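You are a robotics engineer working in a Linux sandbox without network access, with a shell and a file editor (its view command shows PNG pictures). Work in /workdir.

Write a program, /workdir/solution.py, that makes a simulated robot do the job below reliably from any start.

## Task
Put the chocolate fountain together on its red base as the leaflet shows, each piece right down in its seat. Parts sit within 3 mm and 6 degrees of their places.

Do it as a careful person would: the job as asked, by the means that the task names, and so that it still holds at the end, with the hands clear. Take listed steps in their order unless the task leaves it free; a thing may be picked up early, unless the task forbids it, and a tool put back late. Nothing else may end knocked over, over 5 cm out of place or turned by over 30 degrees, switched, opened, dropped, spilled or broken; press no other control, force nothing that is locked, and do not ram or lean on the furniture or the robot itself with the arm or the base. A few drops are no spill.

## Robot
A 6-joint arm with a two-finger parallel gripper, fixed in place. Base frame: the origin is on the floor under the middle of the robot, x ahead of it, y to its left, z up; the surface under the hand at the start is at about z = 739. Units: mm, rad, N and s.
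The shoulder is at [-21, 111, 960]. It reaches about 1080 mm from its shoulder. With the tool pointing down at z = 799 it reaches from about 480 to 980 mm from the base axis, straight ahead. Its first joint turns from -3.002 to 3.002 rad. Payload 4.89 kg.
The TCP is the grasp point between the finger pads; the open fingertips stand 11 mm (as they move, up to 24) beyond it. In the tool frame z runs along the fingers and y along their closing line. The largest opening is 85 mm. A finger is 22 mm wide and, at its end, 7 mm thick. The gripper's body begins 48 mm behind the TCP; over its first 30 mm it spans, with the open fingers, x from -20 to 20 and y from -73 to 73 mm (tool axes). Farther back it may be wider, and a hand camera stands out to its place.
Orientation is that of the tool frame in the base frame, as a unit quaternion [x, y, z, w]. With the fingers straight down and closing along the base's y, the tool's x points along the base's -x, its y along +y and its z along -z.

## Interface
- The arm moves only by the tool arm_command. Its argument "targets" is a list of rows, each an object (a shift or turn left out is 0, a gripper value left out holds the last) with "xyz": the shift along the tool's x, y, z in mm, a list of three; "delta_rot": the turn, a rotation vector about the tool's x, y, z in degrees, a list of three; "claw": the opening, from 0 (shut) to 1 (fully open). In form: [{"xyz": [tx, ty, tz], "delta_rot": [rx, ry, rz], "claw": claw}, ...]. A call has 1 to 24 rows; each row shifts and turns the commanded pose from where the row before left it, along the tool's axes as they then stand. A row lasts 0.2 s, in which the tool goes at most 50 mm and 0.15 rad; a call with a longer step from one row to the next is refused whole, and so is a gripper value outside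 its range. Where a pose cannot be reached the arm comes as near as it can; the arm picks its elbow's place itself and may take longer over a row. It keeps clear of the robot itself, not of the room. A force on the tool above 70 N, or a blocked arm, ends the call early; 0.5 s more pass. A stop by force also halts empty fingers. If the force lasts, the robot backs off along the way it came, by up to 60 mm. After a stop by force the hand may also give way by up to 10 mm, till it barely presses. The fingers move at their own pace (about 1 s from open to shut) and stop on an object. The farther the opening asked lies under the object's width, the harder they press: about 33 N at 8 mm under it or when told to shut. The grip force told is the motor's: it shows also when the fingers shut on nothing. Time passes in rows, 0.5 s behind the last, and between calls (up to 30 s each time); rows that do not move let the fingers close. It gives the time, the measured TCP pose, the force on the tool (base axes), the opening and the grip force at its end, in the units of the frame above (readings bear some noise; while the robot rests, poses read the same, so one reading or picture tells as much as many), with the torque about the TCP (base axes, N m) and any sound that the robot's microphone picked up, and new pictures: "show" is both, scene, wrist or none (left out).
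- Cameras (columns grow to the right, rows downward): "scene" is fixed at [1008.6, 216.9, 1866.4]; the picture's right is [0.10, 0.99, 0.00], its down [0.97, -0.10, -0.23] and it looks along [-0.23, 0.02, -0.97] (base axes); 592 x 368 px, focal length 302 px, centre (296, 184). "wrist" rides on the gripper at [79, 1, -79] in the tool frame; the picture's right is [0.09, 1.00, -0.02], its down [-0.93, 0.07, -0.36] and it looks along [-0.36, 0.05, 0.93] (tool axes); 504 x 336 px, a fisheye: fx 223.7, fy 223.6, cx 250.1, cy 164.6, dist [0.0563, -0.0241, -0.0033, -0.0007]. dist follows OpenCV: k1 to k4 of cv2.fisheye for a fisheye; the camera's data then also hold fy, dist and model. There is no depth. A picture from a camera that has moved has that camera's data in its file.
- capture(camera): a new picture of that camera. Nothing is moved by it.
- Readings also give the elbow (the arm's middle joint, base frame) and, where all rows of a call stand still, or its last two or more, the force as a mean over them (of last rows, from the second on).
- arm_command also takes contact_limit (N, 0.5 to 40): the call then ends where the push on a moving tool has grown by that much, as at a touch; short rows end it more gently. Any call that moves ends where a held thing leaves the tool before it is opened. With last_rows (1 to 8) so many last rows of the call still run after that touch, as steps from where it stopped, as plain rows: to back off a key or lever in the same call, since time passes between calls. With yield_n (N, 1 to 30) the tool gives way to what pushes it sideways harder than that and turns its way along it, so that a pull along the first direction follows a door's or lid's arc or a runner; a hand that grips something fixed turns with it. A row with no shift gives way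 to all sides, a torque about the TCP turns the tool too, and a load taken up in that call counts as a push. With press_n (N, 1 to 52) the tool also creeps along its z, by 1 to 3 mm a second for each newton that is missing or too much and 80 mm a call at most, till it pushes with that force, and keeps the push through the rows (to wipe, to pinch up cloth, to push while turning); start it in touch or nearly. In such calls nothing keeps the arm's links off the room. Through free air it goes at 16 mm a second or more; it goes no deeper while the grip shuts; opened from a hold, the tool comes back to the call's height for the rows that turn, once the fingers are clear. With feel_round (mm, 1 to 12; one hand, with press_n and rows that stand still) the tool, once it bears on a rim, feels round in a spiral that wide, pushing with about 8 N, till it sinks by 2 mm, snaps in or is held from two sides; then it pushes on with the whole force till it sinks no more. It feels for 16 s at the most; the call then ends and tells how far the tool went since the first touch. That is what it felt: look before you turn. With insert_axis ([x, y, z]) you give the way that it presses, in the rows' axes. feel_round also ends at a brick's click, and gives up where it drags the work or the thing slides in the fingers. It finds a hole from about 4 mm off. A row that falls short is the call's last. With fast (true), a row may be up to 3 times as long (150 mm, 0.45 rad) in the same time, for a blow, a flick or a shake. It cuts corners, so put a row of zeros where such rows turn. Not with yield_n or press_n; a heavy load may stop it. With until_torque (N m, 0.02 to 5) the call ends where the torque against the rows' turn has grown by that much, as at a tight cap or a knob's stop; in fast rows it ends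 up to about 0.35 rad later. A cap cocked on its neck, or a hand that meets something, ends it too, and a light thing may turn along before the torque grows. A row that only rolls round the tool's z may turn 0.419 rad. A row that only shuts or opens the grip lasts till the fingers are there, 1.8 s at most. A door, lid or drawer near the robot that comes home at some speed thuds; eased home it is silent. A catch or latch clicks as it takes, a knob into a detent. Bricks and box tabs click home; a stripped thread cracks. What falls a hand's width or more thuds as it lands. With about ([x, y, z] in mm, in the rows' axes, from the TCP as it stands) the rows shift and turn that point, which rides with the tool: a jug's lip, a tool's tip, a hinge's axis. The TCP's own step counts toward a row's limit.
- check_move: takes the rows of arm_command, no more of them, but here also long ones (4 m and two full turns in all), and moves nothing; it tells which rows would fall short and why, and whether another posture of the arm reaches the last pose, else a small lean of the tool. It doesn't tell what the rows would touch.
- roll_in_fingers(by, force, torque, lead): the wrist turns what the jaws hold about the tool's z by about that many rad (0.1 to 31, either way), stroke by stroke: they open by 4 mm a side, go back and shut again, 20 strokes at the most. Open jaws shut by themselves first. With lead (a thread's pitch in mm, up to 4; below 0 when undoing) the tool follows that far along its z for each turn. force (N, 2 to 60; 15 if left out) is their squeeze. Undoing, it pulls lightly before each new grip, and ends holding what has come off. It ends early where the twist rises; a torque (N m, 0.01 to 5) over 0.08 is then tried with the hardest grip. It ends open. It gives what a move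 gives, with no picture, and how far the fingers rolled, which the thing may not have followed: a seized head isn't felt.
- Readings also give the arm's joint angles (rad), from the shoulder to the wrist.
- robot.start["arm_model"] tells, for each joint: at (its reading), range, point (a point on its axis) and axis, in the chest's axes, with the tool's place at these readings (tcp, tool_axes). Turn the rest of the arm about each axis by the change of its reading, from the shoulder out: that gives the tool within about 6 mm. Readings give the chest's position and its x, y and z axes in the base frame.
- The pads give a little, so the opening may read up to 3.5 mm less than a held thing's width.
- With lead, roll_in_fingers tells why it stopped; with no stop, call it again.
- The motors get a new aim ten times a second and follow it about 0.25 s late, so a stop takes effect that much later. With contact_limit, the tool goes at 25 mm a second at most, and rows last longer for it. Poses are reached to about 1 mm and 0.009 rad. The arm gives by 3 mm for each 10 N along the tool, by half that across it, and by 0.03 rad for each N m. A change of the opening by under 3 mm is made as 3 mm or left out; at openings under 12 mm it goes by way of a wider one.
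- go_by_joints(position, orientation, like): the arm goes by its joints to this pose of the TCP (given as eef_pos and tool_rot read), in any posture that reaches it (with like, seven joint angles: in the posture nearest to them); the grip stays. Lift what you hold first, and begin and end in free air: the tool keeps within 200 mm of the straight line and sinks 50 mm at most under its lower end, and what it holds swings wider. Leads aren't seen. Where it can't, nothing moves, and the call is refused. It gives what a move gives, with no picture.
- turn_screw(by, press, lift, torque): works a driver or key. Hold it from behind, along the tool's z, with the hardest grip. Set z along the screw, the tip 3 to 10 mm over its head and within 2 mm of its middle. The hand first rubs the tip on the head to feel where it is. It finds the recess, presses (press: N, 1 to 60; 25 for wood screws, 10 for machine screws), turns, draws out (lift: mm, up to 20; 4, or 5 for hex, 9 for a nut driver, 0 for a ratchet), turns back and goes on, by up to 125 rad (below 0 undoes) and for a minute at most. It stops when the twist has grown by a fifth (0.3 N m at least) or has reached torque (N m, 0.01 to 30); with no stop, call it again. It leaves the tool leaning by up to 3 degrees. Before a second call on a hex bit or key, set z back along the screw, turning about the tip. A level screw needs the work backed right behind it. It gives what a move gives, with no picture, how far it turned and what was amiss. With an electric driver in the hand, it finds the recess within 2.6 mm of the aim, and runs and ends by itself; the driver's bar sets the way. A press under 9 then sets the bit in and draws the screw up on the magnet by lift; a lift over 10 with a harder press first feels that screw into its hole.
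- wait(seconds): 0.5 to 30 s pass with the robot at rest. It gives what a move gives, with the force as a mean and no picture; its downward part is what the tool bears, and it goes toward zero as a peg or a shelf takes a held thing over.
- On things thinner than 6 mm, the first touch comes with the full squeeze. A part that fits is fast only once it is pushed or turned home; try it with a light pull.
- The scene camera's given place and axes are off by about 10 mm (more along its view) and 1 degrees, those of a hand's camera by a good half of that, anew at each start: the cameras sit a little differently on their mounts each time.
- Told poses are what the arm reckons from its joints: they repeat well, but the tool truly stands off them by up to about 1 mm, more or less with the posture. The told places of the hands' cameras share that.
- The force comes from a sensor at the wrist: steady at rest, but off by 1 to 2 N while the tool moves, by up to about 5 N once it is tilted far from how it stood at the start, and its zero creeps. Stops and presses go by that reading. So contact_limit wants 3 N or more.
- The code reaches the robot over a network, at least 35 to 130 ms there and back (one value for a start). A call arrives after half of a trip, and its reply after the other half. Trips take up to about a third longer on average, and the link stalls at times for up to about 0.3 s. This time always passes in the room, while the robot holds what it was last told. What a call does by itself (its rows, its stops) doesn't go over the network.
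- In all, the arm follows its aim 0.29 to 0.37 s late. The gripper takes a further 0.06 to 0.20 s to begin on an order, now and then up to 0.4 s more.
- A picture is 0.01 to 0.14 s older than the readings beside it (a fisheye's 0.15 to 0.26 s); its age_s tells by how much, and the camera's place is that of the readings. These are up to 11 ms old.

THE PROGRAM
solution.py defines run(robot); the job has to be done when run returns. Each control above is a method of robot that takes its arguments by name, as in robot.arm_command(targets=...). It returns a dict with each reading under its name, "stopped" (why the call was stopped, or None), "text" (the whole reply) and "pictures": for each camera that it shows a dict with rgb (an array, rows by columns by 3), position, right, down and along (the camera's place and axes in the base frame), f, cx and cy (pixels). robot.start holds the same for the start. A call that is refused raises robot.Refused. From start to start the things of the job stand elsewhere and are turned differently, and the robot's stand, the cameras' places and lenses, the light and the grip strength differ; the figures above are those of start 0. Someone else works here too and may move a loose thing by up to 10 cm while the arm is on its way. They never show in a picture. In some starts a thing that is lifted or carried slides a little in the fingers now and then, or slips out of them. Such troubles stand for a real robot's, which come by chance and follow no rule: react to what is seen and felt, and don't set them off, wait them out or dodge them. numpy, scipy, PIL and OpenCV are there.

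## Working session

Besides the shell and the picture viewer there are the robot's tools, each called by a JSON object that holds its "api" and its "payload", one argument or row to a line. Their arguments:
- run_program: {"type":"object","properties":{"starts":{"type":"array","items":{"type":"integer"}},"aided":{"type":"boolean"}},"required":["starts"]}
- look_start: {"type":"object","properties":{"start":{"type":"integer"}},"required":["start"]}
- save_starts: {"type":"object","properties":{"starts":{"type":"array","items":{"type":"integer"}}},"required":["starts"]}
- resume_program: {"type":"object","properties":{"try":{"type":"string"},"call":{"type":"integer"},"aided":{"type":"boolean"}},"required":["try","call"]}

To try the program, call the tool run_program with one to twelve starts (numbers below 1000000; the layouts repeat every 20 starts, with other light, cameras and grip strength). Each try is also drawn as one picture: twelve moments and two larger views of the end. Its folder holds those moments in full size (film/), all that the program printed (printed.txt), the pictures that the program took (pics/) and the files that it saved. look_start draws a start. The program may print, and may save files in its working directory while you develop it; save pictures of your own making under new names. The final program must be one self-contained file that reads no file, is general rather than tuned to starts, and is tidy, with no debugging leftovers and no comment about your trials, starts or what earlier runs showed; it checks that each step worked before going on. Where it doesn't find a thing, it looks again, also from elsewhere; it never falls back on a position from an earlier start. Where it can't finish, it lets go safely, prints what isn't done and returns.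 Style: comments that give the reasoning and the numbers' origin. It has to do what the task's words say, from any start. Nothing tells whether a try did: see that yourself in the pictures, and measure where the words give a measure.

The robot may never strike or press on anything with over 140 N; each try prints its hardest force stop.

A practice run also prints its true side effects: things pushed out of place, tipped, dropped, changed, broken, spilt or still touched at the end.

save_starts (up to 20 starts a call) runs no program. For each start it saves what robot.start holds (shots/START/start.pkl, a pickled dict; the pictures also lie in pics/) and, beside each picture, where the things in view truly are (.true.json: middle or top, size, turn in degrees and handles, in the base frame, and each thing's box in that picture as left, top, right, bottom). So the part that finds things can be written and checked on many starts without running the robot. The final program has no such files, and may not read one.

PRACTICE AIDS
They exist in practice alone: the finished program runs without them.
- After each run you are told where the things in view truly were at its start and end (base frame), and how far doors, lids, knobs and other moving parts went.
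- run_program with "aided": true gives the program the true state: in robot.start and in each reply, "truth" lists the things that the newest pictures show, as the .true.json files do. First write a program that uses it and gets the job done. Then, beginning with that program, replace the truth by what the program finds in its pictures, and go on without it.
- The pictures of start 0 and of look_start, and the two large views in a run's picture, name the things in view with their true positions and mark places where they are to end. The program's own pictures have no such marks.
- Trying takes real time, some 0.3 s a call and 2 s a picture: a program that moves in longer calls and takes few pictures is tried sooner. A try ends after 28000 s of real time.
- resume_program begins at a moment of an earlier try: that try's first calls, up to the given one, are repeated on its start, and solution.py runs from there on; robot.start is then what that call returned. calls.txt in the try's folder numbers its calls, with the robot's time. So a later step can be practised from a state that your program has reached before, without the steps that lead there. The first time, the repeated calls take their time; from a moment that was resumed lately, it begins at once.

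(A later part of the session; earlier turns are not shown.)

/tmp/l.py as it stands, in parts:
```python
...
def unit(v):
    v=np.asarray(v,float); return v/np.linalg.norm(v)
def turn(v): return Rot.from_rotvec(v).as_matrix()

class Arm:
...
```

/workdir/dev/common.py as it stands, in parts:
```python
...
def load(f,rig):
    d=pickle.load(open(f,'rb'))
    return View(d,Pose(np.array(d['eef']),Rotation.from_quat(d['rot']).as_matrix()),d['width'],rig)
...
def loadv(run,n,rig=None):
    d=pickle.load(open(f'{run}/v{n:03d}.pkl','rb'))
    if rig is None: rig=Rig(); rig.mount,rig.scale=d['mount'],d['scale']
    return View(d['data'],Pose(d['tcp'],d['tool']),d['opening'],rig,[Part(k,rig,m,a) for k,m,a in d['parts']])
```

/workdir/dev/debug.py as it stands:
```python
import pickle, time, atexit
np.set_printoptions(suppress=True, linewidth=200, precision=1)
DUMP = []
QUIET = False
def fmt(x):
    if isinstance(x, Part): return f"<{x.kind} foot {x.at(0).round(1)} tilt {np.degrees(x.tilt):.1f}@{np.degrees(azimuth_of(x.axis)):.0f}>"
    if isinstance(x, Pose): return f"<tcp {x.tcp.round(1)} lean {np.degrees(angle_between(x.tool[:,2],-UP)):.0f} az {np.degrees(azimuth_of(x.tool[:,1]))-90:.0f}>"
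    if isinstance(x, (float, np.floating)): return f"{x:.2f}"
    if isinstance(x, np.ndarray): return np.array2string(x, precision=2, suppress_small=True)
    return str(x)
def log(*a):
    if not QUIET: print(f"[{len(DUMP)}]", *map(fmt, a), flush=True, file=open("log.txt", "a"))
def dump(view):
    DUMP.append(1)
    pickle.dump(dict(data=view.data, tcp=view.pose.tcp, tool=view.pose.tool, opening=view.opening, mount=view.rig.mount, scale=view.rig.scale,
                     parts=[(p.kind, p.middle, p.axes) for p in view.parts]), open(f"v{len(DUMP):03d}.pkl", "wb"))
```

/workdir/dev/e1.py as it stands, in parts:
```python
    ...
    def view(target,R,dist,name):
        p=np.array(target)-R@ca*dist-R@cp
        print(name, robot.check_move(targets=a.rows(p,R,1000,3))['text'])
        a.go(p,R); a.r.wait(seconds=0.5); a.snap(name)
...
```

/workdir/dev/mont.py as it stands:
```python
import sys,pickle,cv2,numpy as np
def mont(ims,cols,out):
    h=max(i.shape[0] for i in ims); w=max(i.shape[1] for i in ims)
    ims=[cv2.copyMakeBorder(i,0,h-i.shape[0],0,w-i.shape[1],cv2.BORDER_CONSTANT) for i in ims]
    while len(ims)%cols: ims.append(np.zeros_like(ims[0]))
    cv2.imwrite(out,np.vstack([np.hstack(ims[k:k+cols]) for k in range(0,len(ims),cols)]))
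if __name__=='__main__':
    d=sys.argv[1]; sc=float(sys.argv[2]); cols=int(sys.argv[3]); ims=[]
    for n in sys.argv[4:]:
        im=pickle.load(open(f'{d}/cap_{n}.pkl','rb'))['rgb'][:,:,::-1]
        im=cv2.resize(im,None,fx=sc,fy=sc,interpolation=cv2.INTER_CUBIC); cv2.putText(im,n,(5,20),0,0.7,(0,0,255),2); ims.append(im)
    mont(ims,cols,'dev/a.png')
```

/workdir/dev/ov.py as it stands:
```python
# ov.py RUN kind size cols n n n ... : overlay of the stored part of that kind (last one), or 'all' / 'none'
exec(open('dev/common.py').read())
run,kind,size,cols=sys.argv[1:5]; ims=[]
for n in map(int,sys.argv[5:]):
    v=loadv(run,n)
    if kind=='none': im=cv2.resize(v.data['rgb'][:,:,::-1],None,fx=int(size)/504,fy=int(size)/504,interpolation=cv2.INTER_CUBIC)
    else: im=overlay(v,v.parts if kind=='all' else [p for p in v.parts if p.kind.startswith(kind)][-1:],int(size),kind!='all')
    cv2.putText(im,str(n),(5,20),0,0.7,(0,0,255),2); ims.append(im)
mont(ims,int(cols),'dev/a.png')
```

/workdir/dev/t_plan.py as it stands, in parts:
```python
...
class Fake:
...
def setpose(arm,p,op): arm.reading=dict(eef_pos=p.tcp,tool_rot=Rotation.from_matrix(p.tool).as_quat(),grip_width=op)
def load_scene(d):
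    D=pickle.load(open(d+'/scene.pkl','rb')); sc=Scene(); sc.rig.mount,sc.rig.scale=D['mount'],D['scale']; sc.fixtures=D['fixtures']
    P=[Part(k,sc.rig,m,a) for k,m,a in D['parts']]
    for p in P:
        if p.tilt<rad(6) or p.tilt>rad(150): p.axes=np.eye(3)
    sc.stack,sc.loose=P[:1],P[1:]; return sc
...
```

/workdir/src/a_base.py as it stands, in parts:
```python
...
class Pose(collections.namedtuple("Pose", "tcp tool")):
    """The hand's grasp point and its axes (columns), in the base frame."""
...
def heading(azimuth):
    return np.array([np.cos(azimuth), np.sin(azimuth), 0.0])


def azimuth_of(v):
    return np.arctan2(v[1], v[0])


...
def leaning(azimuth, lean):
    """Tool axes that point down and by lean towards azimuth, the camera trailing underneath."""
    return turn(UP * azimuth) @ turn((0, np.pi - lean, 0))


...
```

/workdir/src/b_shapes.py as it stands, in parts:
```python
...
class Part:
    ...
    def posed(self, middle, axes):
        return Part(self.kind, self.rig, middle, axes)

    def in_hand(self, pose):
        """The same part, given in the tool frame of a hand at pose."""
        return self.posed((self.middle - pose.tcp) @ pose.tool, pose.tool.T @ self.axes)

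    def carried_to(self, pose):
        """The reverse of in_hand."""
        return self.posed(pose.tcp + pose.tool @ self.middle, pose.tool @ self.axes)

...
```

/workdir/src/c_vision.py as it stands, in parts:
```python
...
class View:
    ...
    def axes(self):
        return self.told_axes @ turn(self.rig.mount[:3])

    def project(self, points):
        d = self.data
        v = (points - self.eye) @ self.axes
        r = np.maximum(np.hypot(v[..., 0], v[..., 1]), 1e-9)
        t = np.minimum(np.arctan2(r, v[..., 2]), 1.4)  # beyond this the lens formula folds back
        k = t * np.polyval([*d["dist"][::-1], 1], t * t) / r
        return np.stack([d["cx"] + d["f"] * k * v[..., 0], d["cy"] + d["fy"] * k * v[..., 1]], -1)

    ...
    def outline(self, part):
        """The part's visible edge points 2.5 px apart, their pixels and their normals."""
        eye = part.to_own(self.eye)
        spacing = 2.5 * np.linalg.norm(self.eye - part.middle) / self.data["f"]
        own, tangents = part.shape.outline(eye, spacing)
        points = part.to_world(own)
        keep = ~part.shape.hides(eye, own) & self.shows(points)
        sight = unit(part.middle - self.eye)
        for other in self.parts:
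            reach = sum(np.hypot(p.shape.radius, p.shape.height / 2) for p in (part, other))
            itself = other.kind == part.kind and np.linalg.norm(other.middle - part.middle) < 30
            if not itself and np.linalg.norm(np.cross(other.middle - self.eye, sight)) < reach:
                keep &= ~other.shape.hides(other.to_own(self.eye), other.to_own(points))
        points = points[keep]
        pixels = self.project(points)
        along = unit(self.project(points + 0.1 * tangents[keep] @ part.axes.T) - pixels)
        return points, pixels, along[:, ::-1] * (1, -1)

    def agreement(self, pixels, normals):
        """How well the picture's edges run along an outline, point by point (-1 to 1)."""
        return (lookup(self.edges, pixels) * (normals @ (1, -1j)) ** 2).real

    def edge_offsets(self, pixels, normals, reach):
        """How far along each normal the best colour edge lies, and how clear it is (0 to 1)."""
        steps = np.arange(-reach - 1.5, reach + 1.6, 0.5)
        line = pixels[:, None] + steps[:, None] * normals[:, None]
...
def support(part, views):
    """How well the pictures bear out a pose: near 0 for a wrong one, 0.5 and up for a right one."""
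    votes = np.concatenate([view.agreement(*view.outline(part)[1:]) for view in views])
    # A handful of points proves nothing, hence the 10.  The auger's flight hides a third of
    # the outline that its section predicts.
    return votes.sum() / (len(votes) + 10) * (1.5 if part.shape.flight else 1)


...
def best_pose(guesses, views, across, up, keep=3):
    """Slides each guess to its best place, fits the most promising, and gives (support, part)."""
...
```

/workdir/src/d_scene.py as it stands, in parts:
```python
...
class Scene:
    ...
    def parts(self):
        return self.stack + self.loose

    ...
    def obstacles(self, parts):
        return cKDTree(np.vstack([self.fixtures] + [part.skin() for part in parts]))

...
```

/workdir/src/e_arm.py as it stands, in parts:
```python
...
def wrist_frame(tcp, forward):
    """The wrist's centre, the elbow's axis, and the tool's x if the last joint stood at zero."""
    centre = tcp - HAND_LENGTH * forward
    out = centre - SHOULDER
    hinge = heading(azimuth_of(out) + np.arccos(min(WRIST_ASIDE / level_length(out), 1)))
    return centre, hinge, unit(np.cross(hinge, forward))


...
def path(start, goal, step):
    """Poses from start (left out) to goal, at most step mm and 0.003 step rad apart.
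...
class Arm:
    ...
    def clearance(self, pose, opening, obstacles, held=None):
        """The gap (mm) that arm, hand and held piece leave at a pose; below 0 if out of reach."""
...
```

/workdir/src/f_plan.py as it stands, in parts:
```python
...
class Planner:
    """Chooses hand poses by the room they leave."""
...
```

View /workdir/dev/a.png

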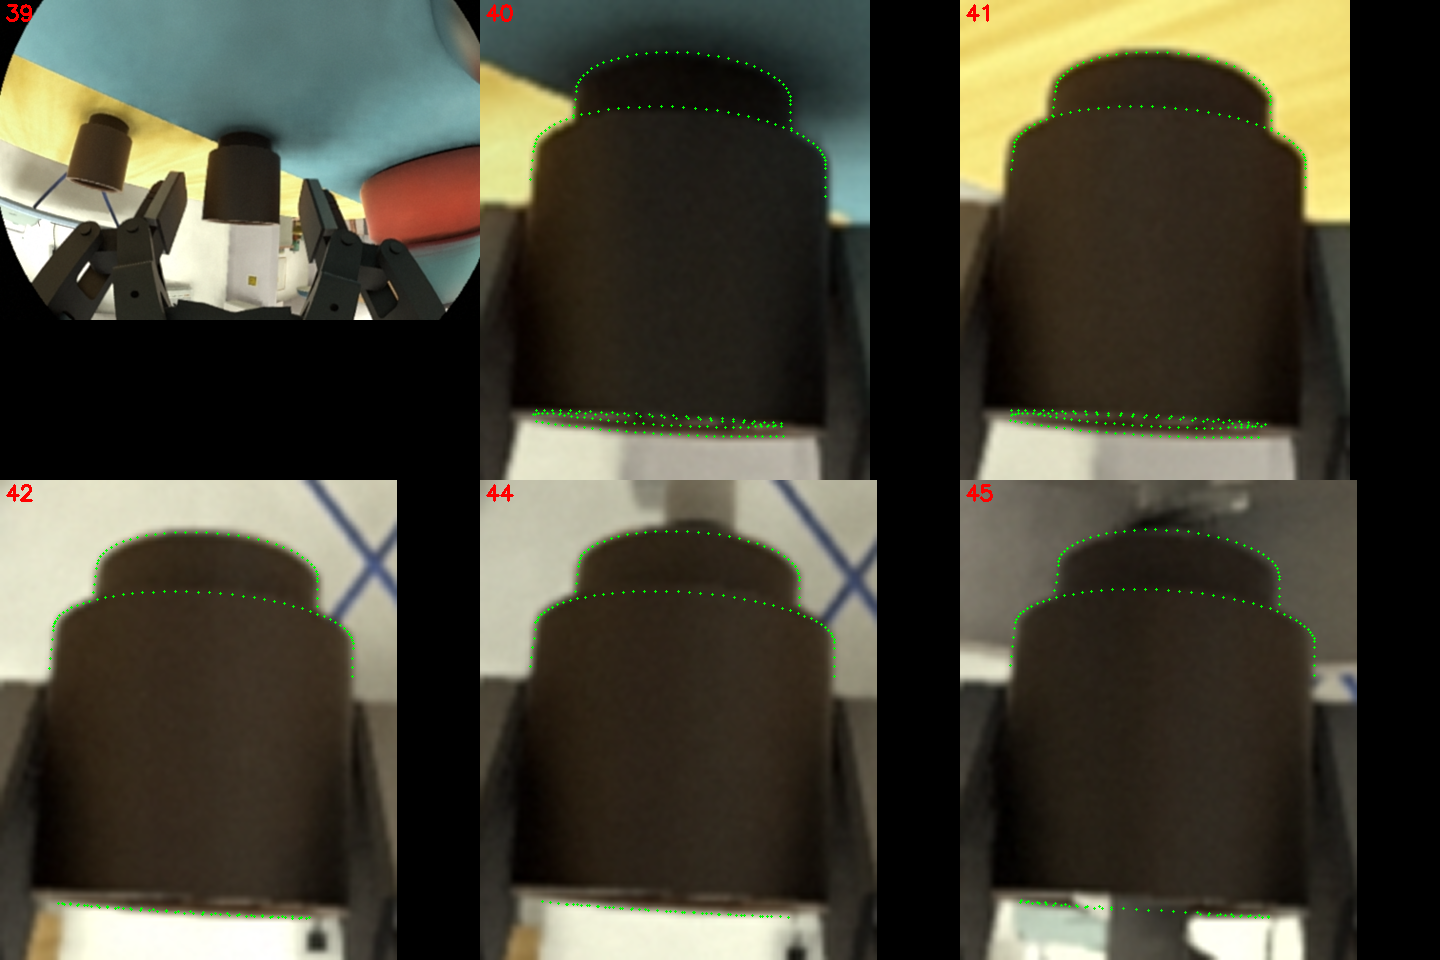

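```bash
cd /workdir && cat > dev/t1.py <<'E'
exec(open('dev/common.py').read())
src=open('dev/t_plan.py').read().split('for d in sys.argv')[0]; exec(src)
d='runs/014_start12'
sc=load_scene(d); arm=Arm(Fake(pickle.load(open(d+'/start.pkl','rb'))),sc); pl=Planner(arm,sc)
v=loadv(d,75,sc.rig); print(fmt(v.pose)); setpose(arm,v.pose,60)
az=azimuth_of(sc.foot)+rad(35); g=Pose(heading(az)*780+UP*HIGH,leaning(az,rad(-14)))
ob=sc.obstacles(sc.parts)
for p in path(v.pose,g,40):
    c,h,b=wrist_frame(p.tcp,p.tool[:,2]); print(fmt(p),arm.clearance(p,60,ob),np.linalg.norm(c+100*b-134*h-SHOULDER))
E
python3 dev/t1.py; grep -n "^\[1[5-9]\]\|^\[2[0-3]\]" runs/014_start12/log.txt | cut -c1-170; python3 dev/ov.py runs/014_start12 all 504 3 16 17 18 19 20 21
```

```text
<tcp [ 449.7  637.7 1089.3] lean 14 az 55>
<tcp [ 416.1  655.6 1089.2] lean 14 az 58> 60 796.401130741699
<tcp [ 382.5  673.6 1089.2] lean 14 az 60> 60 796.954429336949
<tcp [ 348.9  691.5 1089.1] lean 14 az 63> 60 799.3601300100433
<tcp [ 315.3  709.4 1089.1] lean 14 az 66> 60 803.6041202937278
<tcp [ 281.7  727.4 1089. ] lean 14 az 69> -1 809.6616760060593
38:[15]   seen <basin foot [631.2  36.6 760.5] tilt 0.3@152>
39:[15]   width 40.40 [-0.4, -1.6, -0.2]
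40:[16]   held 0.81 d [-0.08  0.84  0.3 ] rot [-0.01  0.14  0.01] <basin foot [631.9  37.  760.3] tilt 0.2@-123> w 40.40 F [-0.67, -1.02, 0.07]
41:[17]   held 0.73 d [-0.3   0.2  -0.26] rot [-0.05  0.06  0.02] <basin foot [632.4  36.5 829.9] tilt 0.3@-143> w 40.40 F [-1.26, -1.49, -2.57]
42:[18]   held 0.35 d [0.88 0.28 4.08] rot [-0.08 -7.56  0.06] <basin foot [637.  428.2 915. ] tilt 7.7@-166> w 39.20 F [-1.7, -1.49, -0.45]
43:[18]   stack <base foot [637.3 427.3 760.7] tilt 0.4@1> 0.57 [0.01 0.35 3.97] 157
44:[18]  stage 31 nudge [0. 0. 0.] 40 arrived True off [-0.27  0.08 31.36] push 0.20
45:[19]   held 0.51 d [3.71 0.19 5.39] rot [-0.01 -0.29  0.  ] <basin foot [636.4 427.3 845.4] tilt 0.4@178> w 39.20 F [-1.69, -1.7, -0.23]
46:[19]  stage 14 nudge [0. 0. 0.] 40 arrived True off [-0.04  0.14 14.26] push -0.30
47:[20]   held 0.76 d [-1.51 -0.02  1.42] rot [-0.05 -0.22  0.03] <basin foot [639.8 428.  833.8] tilt 0.2@-169> w 39.20 F [-1.27, -0.46, -0.45]
48:[20]   stopped: row 16: the force on the tool changed b <tcp [632.1 426.1 861.8] lean 25 az 14> short [-0.16 -0.46 -5.08] F [-1.2, -1.6, 1.0]
49:[20]  stage -5 nudge [0. 0. 0.] 6.20 arrived False off [0.37 0.58 0.11] push 1.40
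50:[21]   held 0.80 d [0.37 0.08 0.29] rot [ 0.    0.24 -0.  ] <basin foot [637.8 427.8 820.2] tilt 0.1@-55> w 39.20 F [-1.21, -1.38, 1.14]
51:[23]   released <basin foot [637.8 427.8 820.2] tilt 0.1@-55> -> 0.79 <basin foot [637.7 427.8 820.6] tilt 0.1@-105>
52:[23] SEATED? basin [-0.03  0.49  0.1 ] [-0.03  0.47  0.1 ] 0.06 t 112.20
```

View /workdir/dev/a.png

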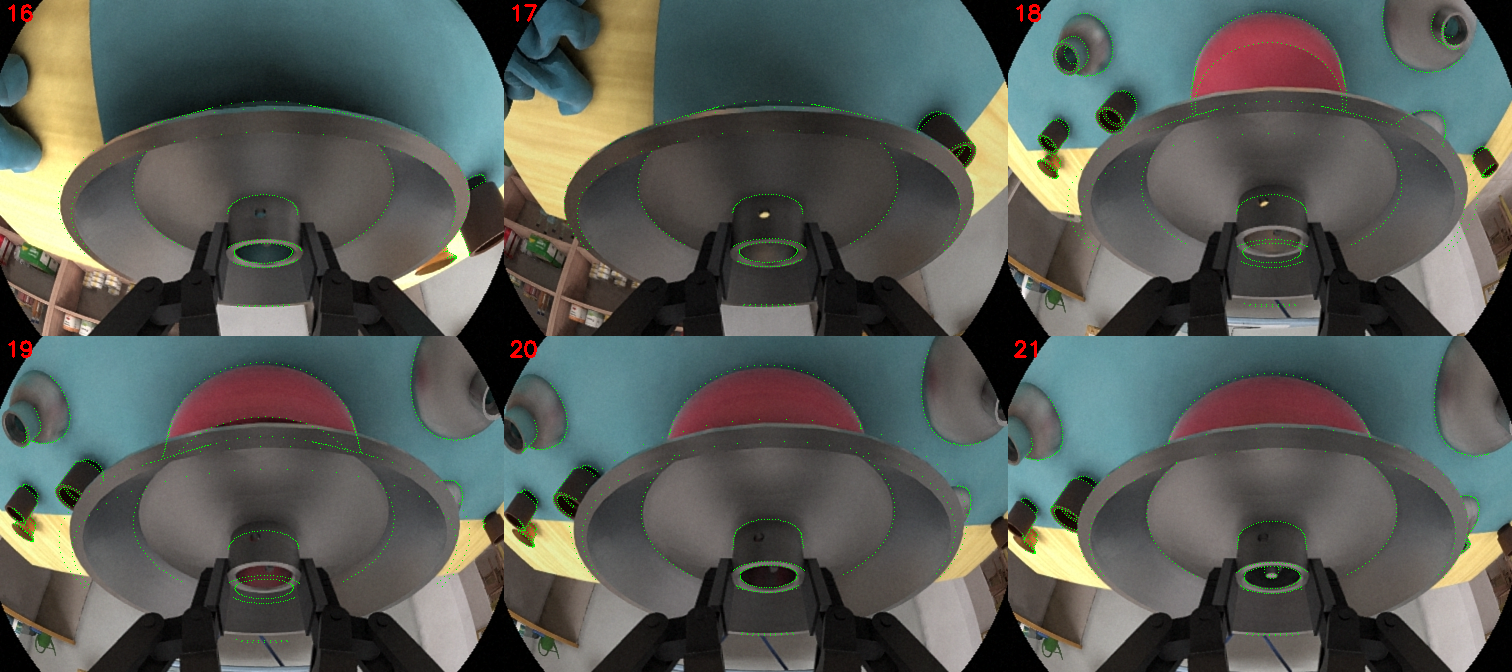

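```bash
cd /workdir && cp -r src dev/src_v1 && cat dev/t_parts.py && python3 - <<'E'
import re
p='/workdir/src/c_vision.py'; s=open(p).read()
old=s[s.index("        points = points[keep]\n"):s.index("    def agreement")]
new='''        points = points[keep]
        pixels = self.project(points)
        along = unit(self.project(points + 0.1 * tangents[keep] @ part.axes.T) - pixels)
        normals = along[:, ::-1] * (1, -1)
        # Edges under 2 px apart blur into one, and the outer one has the more contrast.
        outward = normals * np.sign(((pixels - self.project(part.middle)) * normals).sum(1))[:, None]
        pairs = cKDTree(pixels).query_pairs(2.2, output_type="ndarray")
        i, j = np.vstack([pairs, pairs[:, ::-1]]).T
        inner = i[((pixels[j] - pixels[i]) * outward[i]).sum(1) > 0.1]
        return [np.delete(values, inner, axis=0) for values in (points, pixels, normals)]

'''
s=s.replace(old,new)
open(p,'w').write(s)
E
```

```text
exec(open('dev/common.py').read())
for s in map(int,sys.argv[1:]):
    d=f'runs/009_start{s}'; st=pickle.load(open(d+'/start.pkl','rb'))
    sc=Scene(); t0=time.time()
    rig=sc.rig; S=[load(f'{d}/cap_s{k}.pkl',rig) for k in range(3)]; C=[load(f,rig) for f in sorted(glob.glob(d+'/cap_c*.pkl'))]
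    T=[t for t in st['truth']+sum([v.data['truth'] for v in S+C],[]) if t['name'] in short]
    sc.find_base(S,base_hints(st['pictures']['scene'])[0])
    fit(sc.stack,S+C,reaches=(12,12,10,8,6,4,3,2,2,1.5,1.5),slack=20,sway=0.01,calibrate=True)
    sc.find_fixtures(S)
    def err(p):
        t=min([t for t in T if short[t['name']]==p.kind],key=lambda t:np.linalg.norm(p.middle-t['centre'])); return p.middle-t['centre'],t['tilt']
    L=[]; log=lambda *a:L.append(a)
    sc.search(S+C)
    print(s,' '.join(f"{p.kind[:3]}:{sc_:.2f}{'' if np.linalg.norm(err(p)[0])<6 else 'X' if fr else 'x'}" for _,p,sc_,fr,m in L if sc_>0.3))
    fit(sc.parts,S+C,reaches=(2,1.5,1.5),calibrate=True)
    print('   ',round(time.time()-t0,1),len(sc.parts),' '.join(f"{p.kind[:3]}:{np.linalg.norm(err(p)[0]):.1f}/{np.degrees(p.tilt)-err(p)[1]:.0f}" for p in sc.parts))
    pickle.dump(dict(mount=rig.mount,scale=rig.scale,fixtures=sc.fixtures,parts=[(p.kind,p.middle,p.axes) for p in sc.parts]),open(d+'/scene.pkl','wb'))
```

```bash
cd /workdir && cat > dev/t_held.py <<'E'
exec(open('dev/common.py').read())
if os.environ.get('OLD'): exec(open('dev/src_v1/c_vision.py').read())
QUIET=True
def find_held(held,view):
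    pose=view.pose; pivot=UP*GRIP_DEPTH
    score,part=best_pose([held.carried_to(pose)],[view],0,0)
    if score<0.65 or os.environ.get('WIDE'):
        guesses=[held.posed(pivot+(x,0,z)+t@(held.middle-pivot),t@held.axes).carried_to(pose) for t in [turn((0,rad(a),0)) for a in range(-21,22,7)] for x in (-7,0,7) for z in (-6,0,6,12)]
        s2,p2=best_pose(guesses,[view],3,3,keep=5)
        s2,p2=best_pose([p2],[view],3,3)
        if s2>score+float(os.environ.get('H',0.05)): return s2,p2,'*'
    return score,part,''
for d in sys.argv[2:]:
    ref=None; out=''
    for n in range(1,len(glob.glob(d+'/v*.pkl'))+1):
        v=loadv(d,n)
        p=v.parts[-1] if v.parts else None
        isheld=p is not None and abs(v.opening-GRIPS.get(p.kind,Grip(0,0,0)).width*v.rig.scale)<5 and np.linalg.norm(p.middle-v.pose.tcp)<60
        if not isheld:
            if out: print(out)
            ref=None; out=''; continue
        if not any(p.kind.startswith(k) for k in sys.argv[1].split(',')): continue
        if ref is None: ref=held=p.in_hand(v.pose); out=f'{d[-2:]} {n} {p.kind[:3]}'
        s,q,tag=find_held(held,v); held=q.in_hand(v.pose)
        dd=held.at(0)-ref.at(0); side=np.cross((0,1,0),ref.axis)
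        out+=f" |{s:.2f}{tag} {dd@side:.1f},{dd[1]:.1f},{dd@ref.axis:.1f} r{np.degrees(np.cross(ref.axis,held.axis)[1]):.1f}"
E
(OLD=1 WIDE=1 H=0 python3 dev/t_held.py col runs/014_start10 runs/014_start13 > /tmp/o1 &  WIDE=1 H=0 python3 dev/t_held.py col runs/014_start10 runs/014_start13 > /tmp/o2; wait); cat /tmp/o1; echo; cat /tmp/o2
```

```text
10 40 col |0.73 0.8,0.4,-0.0 r-0.2 |0.80* -2.3,-0.0,0.9 r2.7 |0.78* -2.3,0.2,0.9 r2.8 |0.78* -2.1,0.3,0.8 r2.8 |0.75* -2.2,0.2,0.7 r2.8 |0.65* 1.2,0.0,-0.0 r-0.2 |0.51* 0.9,-0.1,-0.1 r-0.3 |0.68* -0.5,0.5,5.7 r-5.6
10 68 col |0.73 0.8,0.5,-0.1 r-0.2 |0.77* -3.2,0.6,1.1 r3.6 |0.77 -2.9,0.9,1.2 r3.5 |0.77 -2.9,0.7,1.4 r3.5 |0.76* -3.0,1.0,1.4 r3.5 |0.68* 0.9,0.5,-1.0 r4.2 |0.61* 0.1,0.6,0.2 r0.5 |0.68* 0.0,0.8,-0.9 r4.6
10 104 col |0.77 0.5,0.1,0.0 r-0.1 |0.77* -2.5,0.2,1.1 r2.7 |0.76 -2.4,0.1,1.1 r2.7 |0.78 -2.2,0.2,1.3 r2.7 |0.76* -2.7,0.4,1.1 r2.7 |0.75 -1.9,0.1,1.2 r2.7 |0.62* 0.4,0.0,0.3 r-0.1 |0.77 -1.1,-0.1,0.3 r-0.2
13 40 col |0.78* 0.6,0.5,-0.1 r0.0 |0.78* -2.3,0.4,0.8 r2.1 |0.78* -2.2,0.3,0.8 r2.2 |0.79 -2.0,-0.1,0.8 r2.2 |0.79 -2.0,0.3,0.7 r2.2 |0.64 -0.6,0.4,0.2 r1.0 |0.57* -0.6,0.7,1.6 r-3.0 |0.67* -0.5,-0.3,0.2 r-1.4
13 68 col |0.71* 0.8,-0.5,-0.0 r-0.0 |0.81 0.6,-0.4,-0.1 r-0.1 |0.80 0.1,0.1,-0.1 r-0.1 |0.80 0.7,-0.4,-0.4 r-0.1 |0.78 0.7,-0.1,-0.4 r-0.1 |0.63 0.5,-0.5,-0.2 r-0.1 |0.59 0.5,-0.2,-0.1 r-0.2 |0.70 1.0,-0.2,-0.1 r-0.4
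13 96 col |0.73* 0.4,0.3,0.1 r-0.3 |0.79* -2.2,0.3,0.8 r2.0 |0.76* -1.8,0.4,0.9 r2.1 |0.77 -2.1,0.2,0.7 r2.1 |0.76 -2.1,0.2,1.2 r2.1 |0.75 -1.8,0.3,1.0 r2.1 |0.62* -0.2,0.7,1.1 r-2.2 |0.70* -0.3,0.2,-0.8 r2.7

10 40 col |0.78* -0.6,0.3,0.5 r0.5 |0.78* 0.4,-0.0,0.0 r0.2 |0.78* 0.8,0.1,-0.0 r-0.1 |0.79* 0.6,0.2,-0.0 r0.2 |0.76* -0.0,0.2,-0.1 r0.4 |0.64* 2.2,0.0,-1.3 r3.1 |0.45* 0.8,-0.0,-0.1 r-0.6 |0.74* 0.0,0.5,5.7 r-6.4
10 68 col |0.72* 1.1,0.5,-0.2 r-0.5 |0.74* 0.8,0.5,-0.2 r-0.5 |0.74* -0.2,0.9,0.4 r0.6 |0.79* -0.8,0.7,1.3 r-1.5 |0.77 -0.9,1.0,1.3 r-1.4 |0.60* 0.3,0.6,0.2 r0.3 |0.59 -0.1,0.6,0.2 r0.5 |0.71* 1.2,0.2,1.9 r-4.9
10 104 col |0.78 0.5,0.1,-0.0 r-0.2 |0.80* -0.9,0.1,0.6 r1.0 |0.80* -0.8,-0.0,0.7 r0.5 |0.77* 0.8,0.1,0.3 r-0.0 |0.77* -0.2,0.3,0.3 r0.3 |0.73* -0.1,0.0,0.6 r0.6 |0.57* 0.1,0.1,0.4 r0.2 |0.78 -0.7,-0.1,0.2 r-0.5
13 40 col |0.77 0.4,0.4,0.0 r-0.0 |0.78* -0.5,0.4,0.3 r0.6 |0.78* -0.3,0.3,0.3 r0.6 |0.78* -0.2,-0.1,0.3 r0.6 |0.77 -0.3,0.3,0.2 r0.7 |0.65* 0.9,0.4,-0.2 r-0.2 |0.57* 0.3,0.6,1.5 r-4.2 |0.56 -0.7,-0.8,1.2 r-4.4
13 68 col |0.62* 0.4,-0.5,0.2 r0.1 |0.78* 0.1,-0.4,0.1 r0.1 |0.79 -0.4,0.0,0.1 r0.2 |0.77* 0.2,-0.4,-0.2 r0.2 |0.77* -0.0,-0.2,-0.2 r0.3 |0.64* 0.8,-0.5,-0.2 r-0.5 |0.57* 1.0,-0.2,-1.0 r2.2 |0.75* -0.7,-0.5,0.2 r0.6
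13 96 col |0.77 -0.0,0.3,0.2 r-0.0 |0.80 -0.2,0.3,0.2 r0.3 |0.78* 0.6,0.3,0.3 r0.0 |0.79 0.2,0.3,0.1 r0.1 |0.78* 0.2,0.2,0.6 r0.0 |0.76* 0.4,0.3,0.4 r0.1 |0.60 0.1,0.6,0.3 r0.0 |0.76* -1.0,0.8,-0.5 r1.4
```

```bash
cd /workdir && python3 - <<'E'
p='dev/t_held.py'; s=open(p).read()
s=s.replace("score,part=best_pose([held.carried_to(pose)],[view],0,0)","part=held.carried_to(pose); fit([part],[view],slack=0.2,sway=0.003); score=support(part,[view])").replace("score<0.65","score<0.7").replace("'H',0.05","'H',0.1")
open(p,'w').write(s)
E
time (python3 dev/t_held.py col,bas,aug,lar,med,sma,cro runs/014_start10 runs/014_start13 > /tmp/o1 &  python3 dev/t_held.py col,bas,aug,lar,med,sma,cro runs/014_start11 runs/014_start12 > /tmp/o2; wait); cat /tmp/o1 /tmp/o2
```

```text
10 16 bas |0.72 -0.3,0.1,-0.2 r0.1 |0.71 0.0,-0.1,0.2 r0.2 |0.71 -0.1,-0.1,0.1 r0.1 |0.73 -0.1,0.1,0.0 r0.2 |0.75 -0.1,-0.1,0.0 r0.2 |0.76 -0.2,0.2,-0.1 r0.2
10 28 aug |0.90 0.2,0.0,0.0 r-0.1 |0.92 0.2,0.1,0.1 r-0.1 |1.01 0.5,0.3,0.3 r-0.2 |1.04 0.4,0.5,0.3 r-0.1 |1.01 -0.0,0.4,0.2 r0.0 |0.87 0.0,0.5,0.3 r0.0
10 40 col |0.73 0.2,0.3,0.1 r0.1 |0.79 0.3,-0.0,0.1 r0.1 |0.79 0.4,0.0,0.1 r0.1 |0.80 0.5,0.2,0.0 r0.2 |0.76 0.4,0.2,-0.2 r0.2 |0.63 0.7,0.1,0.1 r0.1 |0.45 0.7,-0.0,-0.1 r-0.0 |0.71* 0.1,0.8,5.7 r-6.3
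10 54 lar |0.72 0.1,0.3,0.0 r0.1 |0.78 -0.1,0.3,-0.2 r-0.0 |0.75 -0.2,0.4,0.1 r-0.1 |0.72 -0.1,-0.0,-0.1 r-0.1 |0.74 -0.0,0.2,-0.0 r0.0 |0.63 -0.1,0.1,0.2 r-0.0 |0.68 -0.2,0.1,-0.1 r-0.1 |0.62 -0.2,0.2,-0.2 r-0.0
10 68 col |0.68 0.3,0.4,-0.0 r-0.1 |0.69 0.3,0.3,-0.1 r-0.1 |0.79* -0.8,0.9,1.1 r-1.4 |0.79 -0.8,0.8,1.3 r-1.4 |0.78 -0.8,1.0,1.3 r-1.4 |0.63 -0.9,0.7,1.3 r-1.5 |0.59 -0.9,0.7,1.3 r-1.5 |0.68 -0.8,0.7,1.6 r-1.5
10 90 med |0.73 0.1,1.2,0.1 r-0.0 |0.73 0.4,1.6,0.0 r-0.1 |0.71 0.4,1.6,0.1 r-0.2 |0.73 0.7,1.6,0.1 r-0.1 |0.73 0.7,1.2,-0.0 r-0.1 |0.63 0.6,1.4,-0.1 r-0.1 |0.65 0.4,1.1,-0.0 r-0.1 |0.66 0.5,0.8,-0.3 r-0.3
10 104 col |0.78 0.1,0.1,0.1 r0.0 |0.76 0.3,0.0,0.2 r0.1 |0.75 0.3,0.0,0.2 r0.1 |0.76 0.4,0.0,0.4 r0.1 |0.76 0.3,0.2,0.2 r0.1 |0.72 0.4,0.0,0.4 r0.1 |0.57 0.3,0.0,0.4 r0.1 |0.79 -0.1,-0.2,-0.0 r-0.1
10 118 sma |0.77 -0.3,0.6,-0.0 r0.2 |0.74 -0.2,0.6,0.3 r0.1 |0.69* 0.4,0.5,-1.8 r-1.9 |0.66 0.3,0.6,-2.0 r-1.9 |0.65 0.3,0.3,-2.0 r-2.0 |0.63 0.2,0.5,-2.1 r-2.1
10 130 cro |0.69 -0.1,0.1,-0.0 r0.0 |0.73 -0.1,0.5,0.1 r0.1 |0.71 0.0,0.5,0.0 r0.1 |0.71 -0.1,0.4,0.1 r0.2 |0.71 -0.2,0.4,0.2 r0.1 |0.75 -0.2,0.6,0.2 r0.2
13 16 bas |0.76 -0.1,0.1,-0.0 r0.4 |0.77 -0.3,0.1,-0.1 r0.4 |0.74 -0.6,0.3,0.0 r0.4 |0.75 -0.4,-0.1,0.2 r0.5 |0.77 -0.4,-0.1,0.1 r0.4 |0.75 -0.5,0.4,-0.0 r0.4
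13 28 aug |0.90 0.0,0.1,0.1 r-0.0 |0.97 -0.2,-0.1,0.2 r0.0 |0.86 -0.4,-0.3,0.2 r0.1 |0.89 -0.5,-0.4,0.3 r0.1 |0.94 -0.5,-0.5,0.5 r0.1 |0.82 -1.3,-0.7,0.3 r0.4
13 40 col |0.77 0.1,0.3,0.1 r0.0 |0.77 0.1,0.3,0.1 r0.1 |0.78 0.1,0.3,0.2 r0.1 |0.78 0.2,0.0,0.2 r0.1 |0.77 0.2,0.2,0.1 r0.2 |0.63 0.2,0.4,0.0 r0.2 |0.50 0.3,0.5,0.4 r0.2 |0.56* -0.2,-0.6,1.2 r-4.7
13 54 lar |0.73 0.1,-0.1,0.5 r0.0 |0.72 0.2,-0.1,0.3 r0.1 |0.77 0.1,-0.4,0.4 r0.1 |0.78 0.2,-0.3,0.3 r0.2 |0.77 0.1,0.1,0.5 r0.1 |0.64 0.0,-0.3,0.2 r0.1 |0.64 0.3,-0.4,0.3 r0.2 |0.60 0.2,-0.5,0.3 r0.5
13 68 col |0.60 0.1,-0.4,0.2 r0.0 |0.78 0.1,-0.4,0.1 r0.1 |0.78 -0.0,-0.1,0.0 r0.0 |0.79 0.0,-0.4,-0.1 r0.1 |0.77 0.0,-0.2,-0.2 r0.1 |0.62 0.1,-0.5,-0.1 r0.1 |0.51 0.1,-0.3,0.0 r0.1 |0.75 0.1,-0.4,0.1 r0.1
13 82 med |0.74 -0.2,-0.6,0.2 r-0.0 |0.79 -0.2,-0.4,0.2 r-0.0 |0.69 -0.4,-0.6,0.0 r0.0 |0.72 -0.5,-0.4,0.1 r0.0 |0.69 -0.5,-0.5,-0.1 r0.0 |0.62 -0.4,-0.4,0.2 r0.0 |0.61 -0.4,-0.4,0.0 r-0.0 |0.63 -0.4,-0.5,0.1 r0.1
13 96 col |0.77 0.0,0.4,0.1 r-0.0 |0.80 0.0,0.5,0.2 r-0.0 |0.77 0.2,0.5,0.3 r0.0 |0.77 0.2,0.4,0.1 r0.1 |0.76 0.3,0.3,0.5 r0.0 |0.75 0.3,0.4,0.4 r0.0 |0.59 0.2,0.6,0.3 r0.0 |0.66 0.2,0.5,-0.0 r0.0
13 115 sma |0.73 -0.3,0.1,0.1 r0.0 |0.81 -0.2,0.1,0.0 r0.0 |0.76 -0.3,-0.0,-0.4 r0.1 |0.75 -0.1,-0.2,0.1 r0.0 |0.75 -0.2,-0.2,-0.0 r-0.0 |0.74 -0.3,0.1,0.0 r-0.1 |0.73 -0.3,0.0,-0.4 r-0.0 |0.69 -0.4,-0.2,-0.3 r0.3
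13 129 cro |0.64 -0.0,-0.3,0.1 r0.0 |0.73 -0.1,-0.4,-0.0 r0.0 |0.72 -0.0,-0.6,-0.0 r-0.0 |0.72 -0.1,-0.4,0.0 r-0.1 |0.71 -0.1,-0.5,-0.1 r-0.1 |0.70 -0.2,-0.3,0.2 r0.5
11 16 bas |0.79 -0.2,0.1,-0.1 r0.2 |0.73 -0.2,-0.1,0.4 r0.1 |0.75 -0.4,0.1,0.2 r0.2 |0.78* -1.0,-0.0,-2.2 r0.0 |0.79 -1.0,0.1,-2.2 r0.1 |0.74 -1.0,-0.1,-2.1 r0.2
11 28 aug |0.97 -0.1,0.2,0.1 r-0.0 |1.01 0.1,0.3,0.2 r-0.1
11 39 aug |1.01 -0.1,0.3,0.1 r0.0 |0.99 -0.0,0.7,0.1 r-0.0 |0.94 -0.3,0.5,0.1 r0.1 |0.99 -0.3,0.5,0.1 r0.1 |0.92 -0.6,0.4,0.0 r0.2 |0.85 -0.4,1.1,0.2 r0.1
11 51 col |0.75 0.1,0.5,0.1 r0.0 |0.77 0.2,0.7,0.1 r0.1
11 67 col |0.66 0.1,0.1,-0.0 r-0.0 |0.77 0.2,-0.1,0.1 r-0.1 |0.78 0.3,-0.1,-0.1 r-0.1 |0.74 0.3,-0.0,0.3 r-0.0 |0.75 0.2,-0.2,0.1 r-0.0 |0.70 0.5,-0.2,0.2 r-0.1 |0.60 0.7,-0.2,0.4 r-0.1 |0.63 0.7,-0.3,-0.1 r-0.2
11 81 lar |0.71 0.0,0.0,0.0 r0.1 |0.66 -0.5,0.3,0.1 r-0.1 |0.71 -0.8,0.1,-0.1 r-0.1 |0.72 -0.7,0.3,0.3 r-0.0 |0.71 -0.5,0.2,-0.1 r0.0 |0.67 -0.7,0.3,0.1 r-0.1 |0.65 -0.6,0.1,0.2 r-0.0 |0.59 -0.7,0.2,0.3 r-0.1
11 95 col |0.72 -0.1,-0.2,0.1 r0.0 |0.72 -0.4,-0.4,-0.6 r0.0 |0.78 -0.7,-0.3,-0.7 r0.0 |0.78 -1.0,-0.3,-0.9 r0.1 |0.77 -1.1,-0.1,-0.9 r0.0 |0.71 -1.1,-0.4,-0.8 r0.0 |0.58 -1.1,-0.2,-0.9 r-0.0 |0.77 -1.1,-0.4,-0.7 r0.0
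11 109 med |0.67 0.0,-0.0,-0.0 r0.0 |0.74 0.2,-0.0,-0.0 r0.0 |0.70 0.1,0.1,0.0 r-0.1 |0.71 0.2,0.2,-0.0 r-0.1 |0.71 0.1,0.2,-0.2 r-0.1 |0.71 -0.1,0.0,0.1 r-0.3 |0.65 0.2,0.2,-0.2 r-0.3 |0.64 0.1,0.1,-0.2 r-0.2
12 16 bas |0.80 0.2,0.8,-0.2 r0.1 |0.73 0.3,1.0,0.1 r0.2 |0.75* 1.2,1.3,-7.2 r-0.2 |0.77 1.4,1.3,-7.3 r-0.2 |0.76 1.3,1.2,-7.1 r-0.1 |0.78 1.1,1.3,-7.4 r-0.1
12 28 aug |0.85 0.3,-0.0,0.2 r-0.2 |0.88 0.1,0.3,0.3 r-0.1 |0.90 -0.0,0.2,0.4 r-0.1 |0.84 0.2,0.2,0.6 r-0.2 |0.96 -0.0,-0.1,0.7 r-0.1 |0.94 -0.3,0.0,0.8 r-0.0 |0.94 -0.6,0.4,0.8 r0.1 |0.92 -1.5,0.4,0.6 r0.4
12 42 col |0.76 0.2,-0.1,0.1 r-0.0 |0.77 0.1,-0.2,-0.1 r-0.1 |0.76 0.3,0.1,-0.1 r-0.1 |0.75 0.5,-0.1,0.0 r-0.2 |0.72 0.6,0.0,-0.2 r-0.3 |0.70 0.6,0.0,-0.0 r-0.3 |0.50 0.6,-0.3,-0.1 r-0.3 |0.66 0.4,-0.3,-0.2 r-0.3
12 56 lar |0.65 0.1,0.1,-0.1 r0.1 |0.70 -0.3,-0.0,-0.4 r-0.0 |0.74 -0.6,-0.1,-1.3 r-0.1 |0.74 -0.2,0.1,-0.8 r0.0 |0.73 -0.2,-0.1,-1.2 r-0.1 |0.60 -0.4,0.1,-1.2 r-0.1 |0.58 -0.3,0.1,-1.5 r-0.1 |0.51 -0.3,0.1,-1.3 r0.0
12 70 col |0.74 0.1,-0.1,0.0 r-0.0 |0.74 0.1,0.4,0.1 r-0.0
real	0m26.464s
user	0m40.696s
sys	0m1.069s
```

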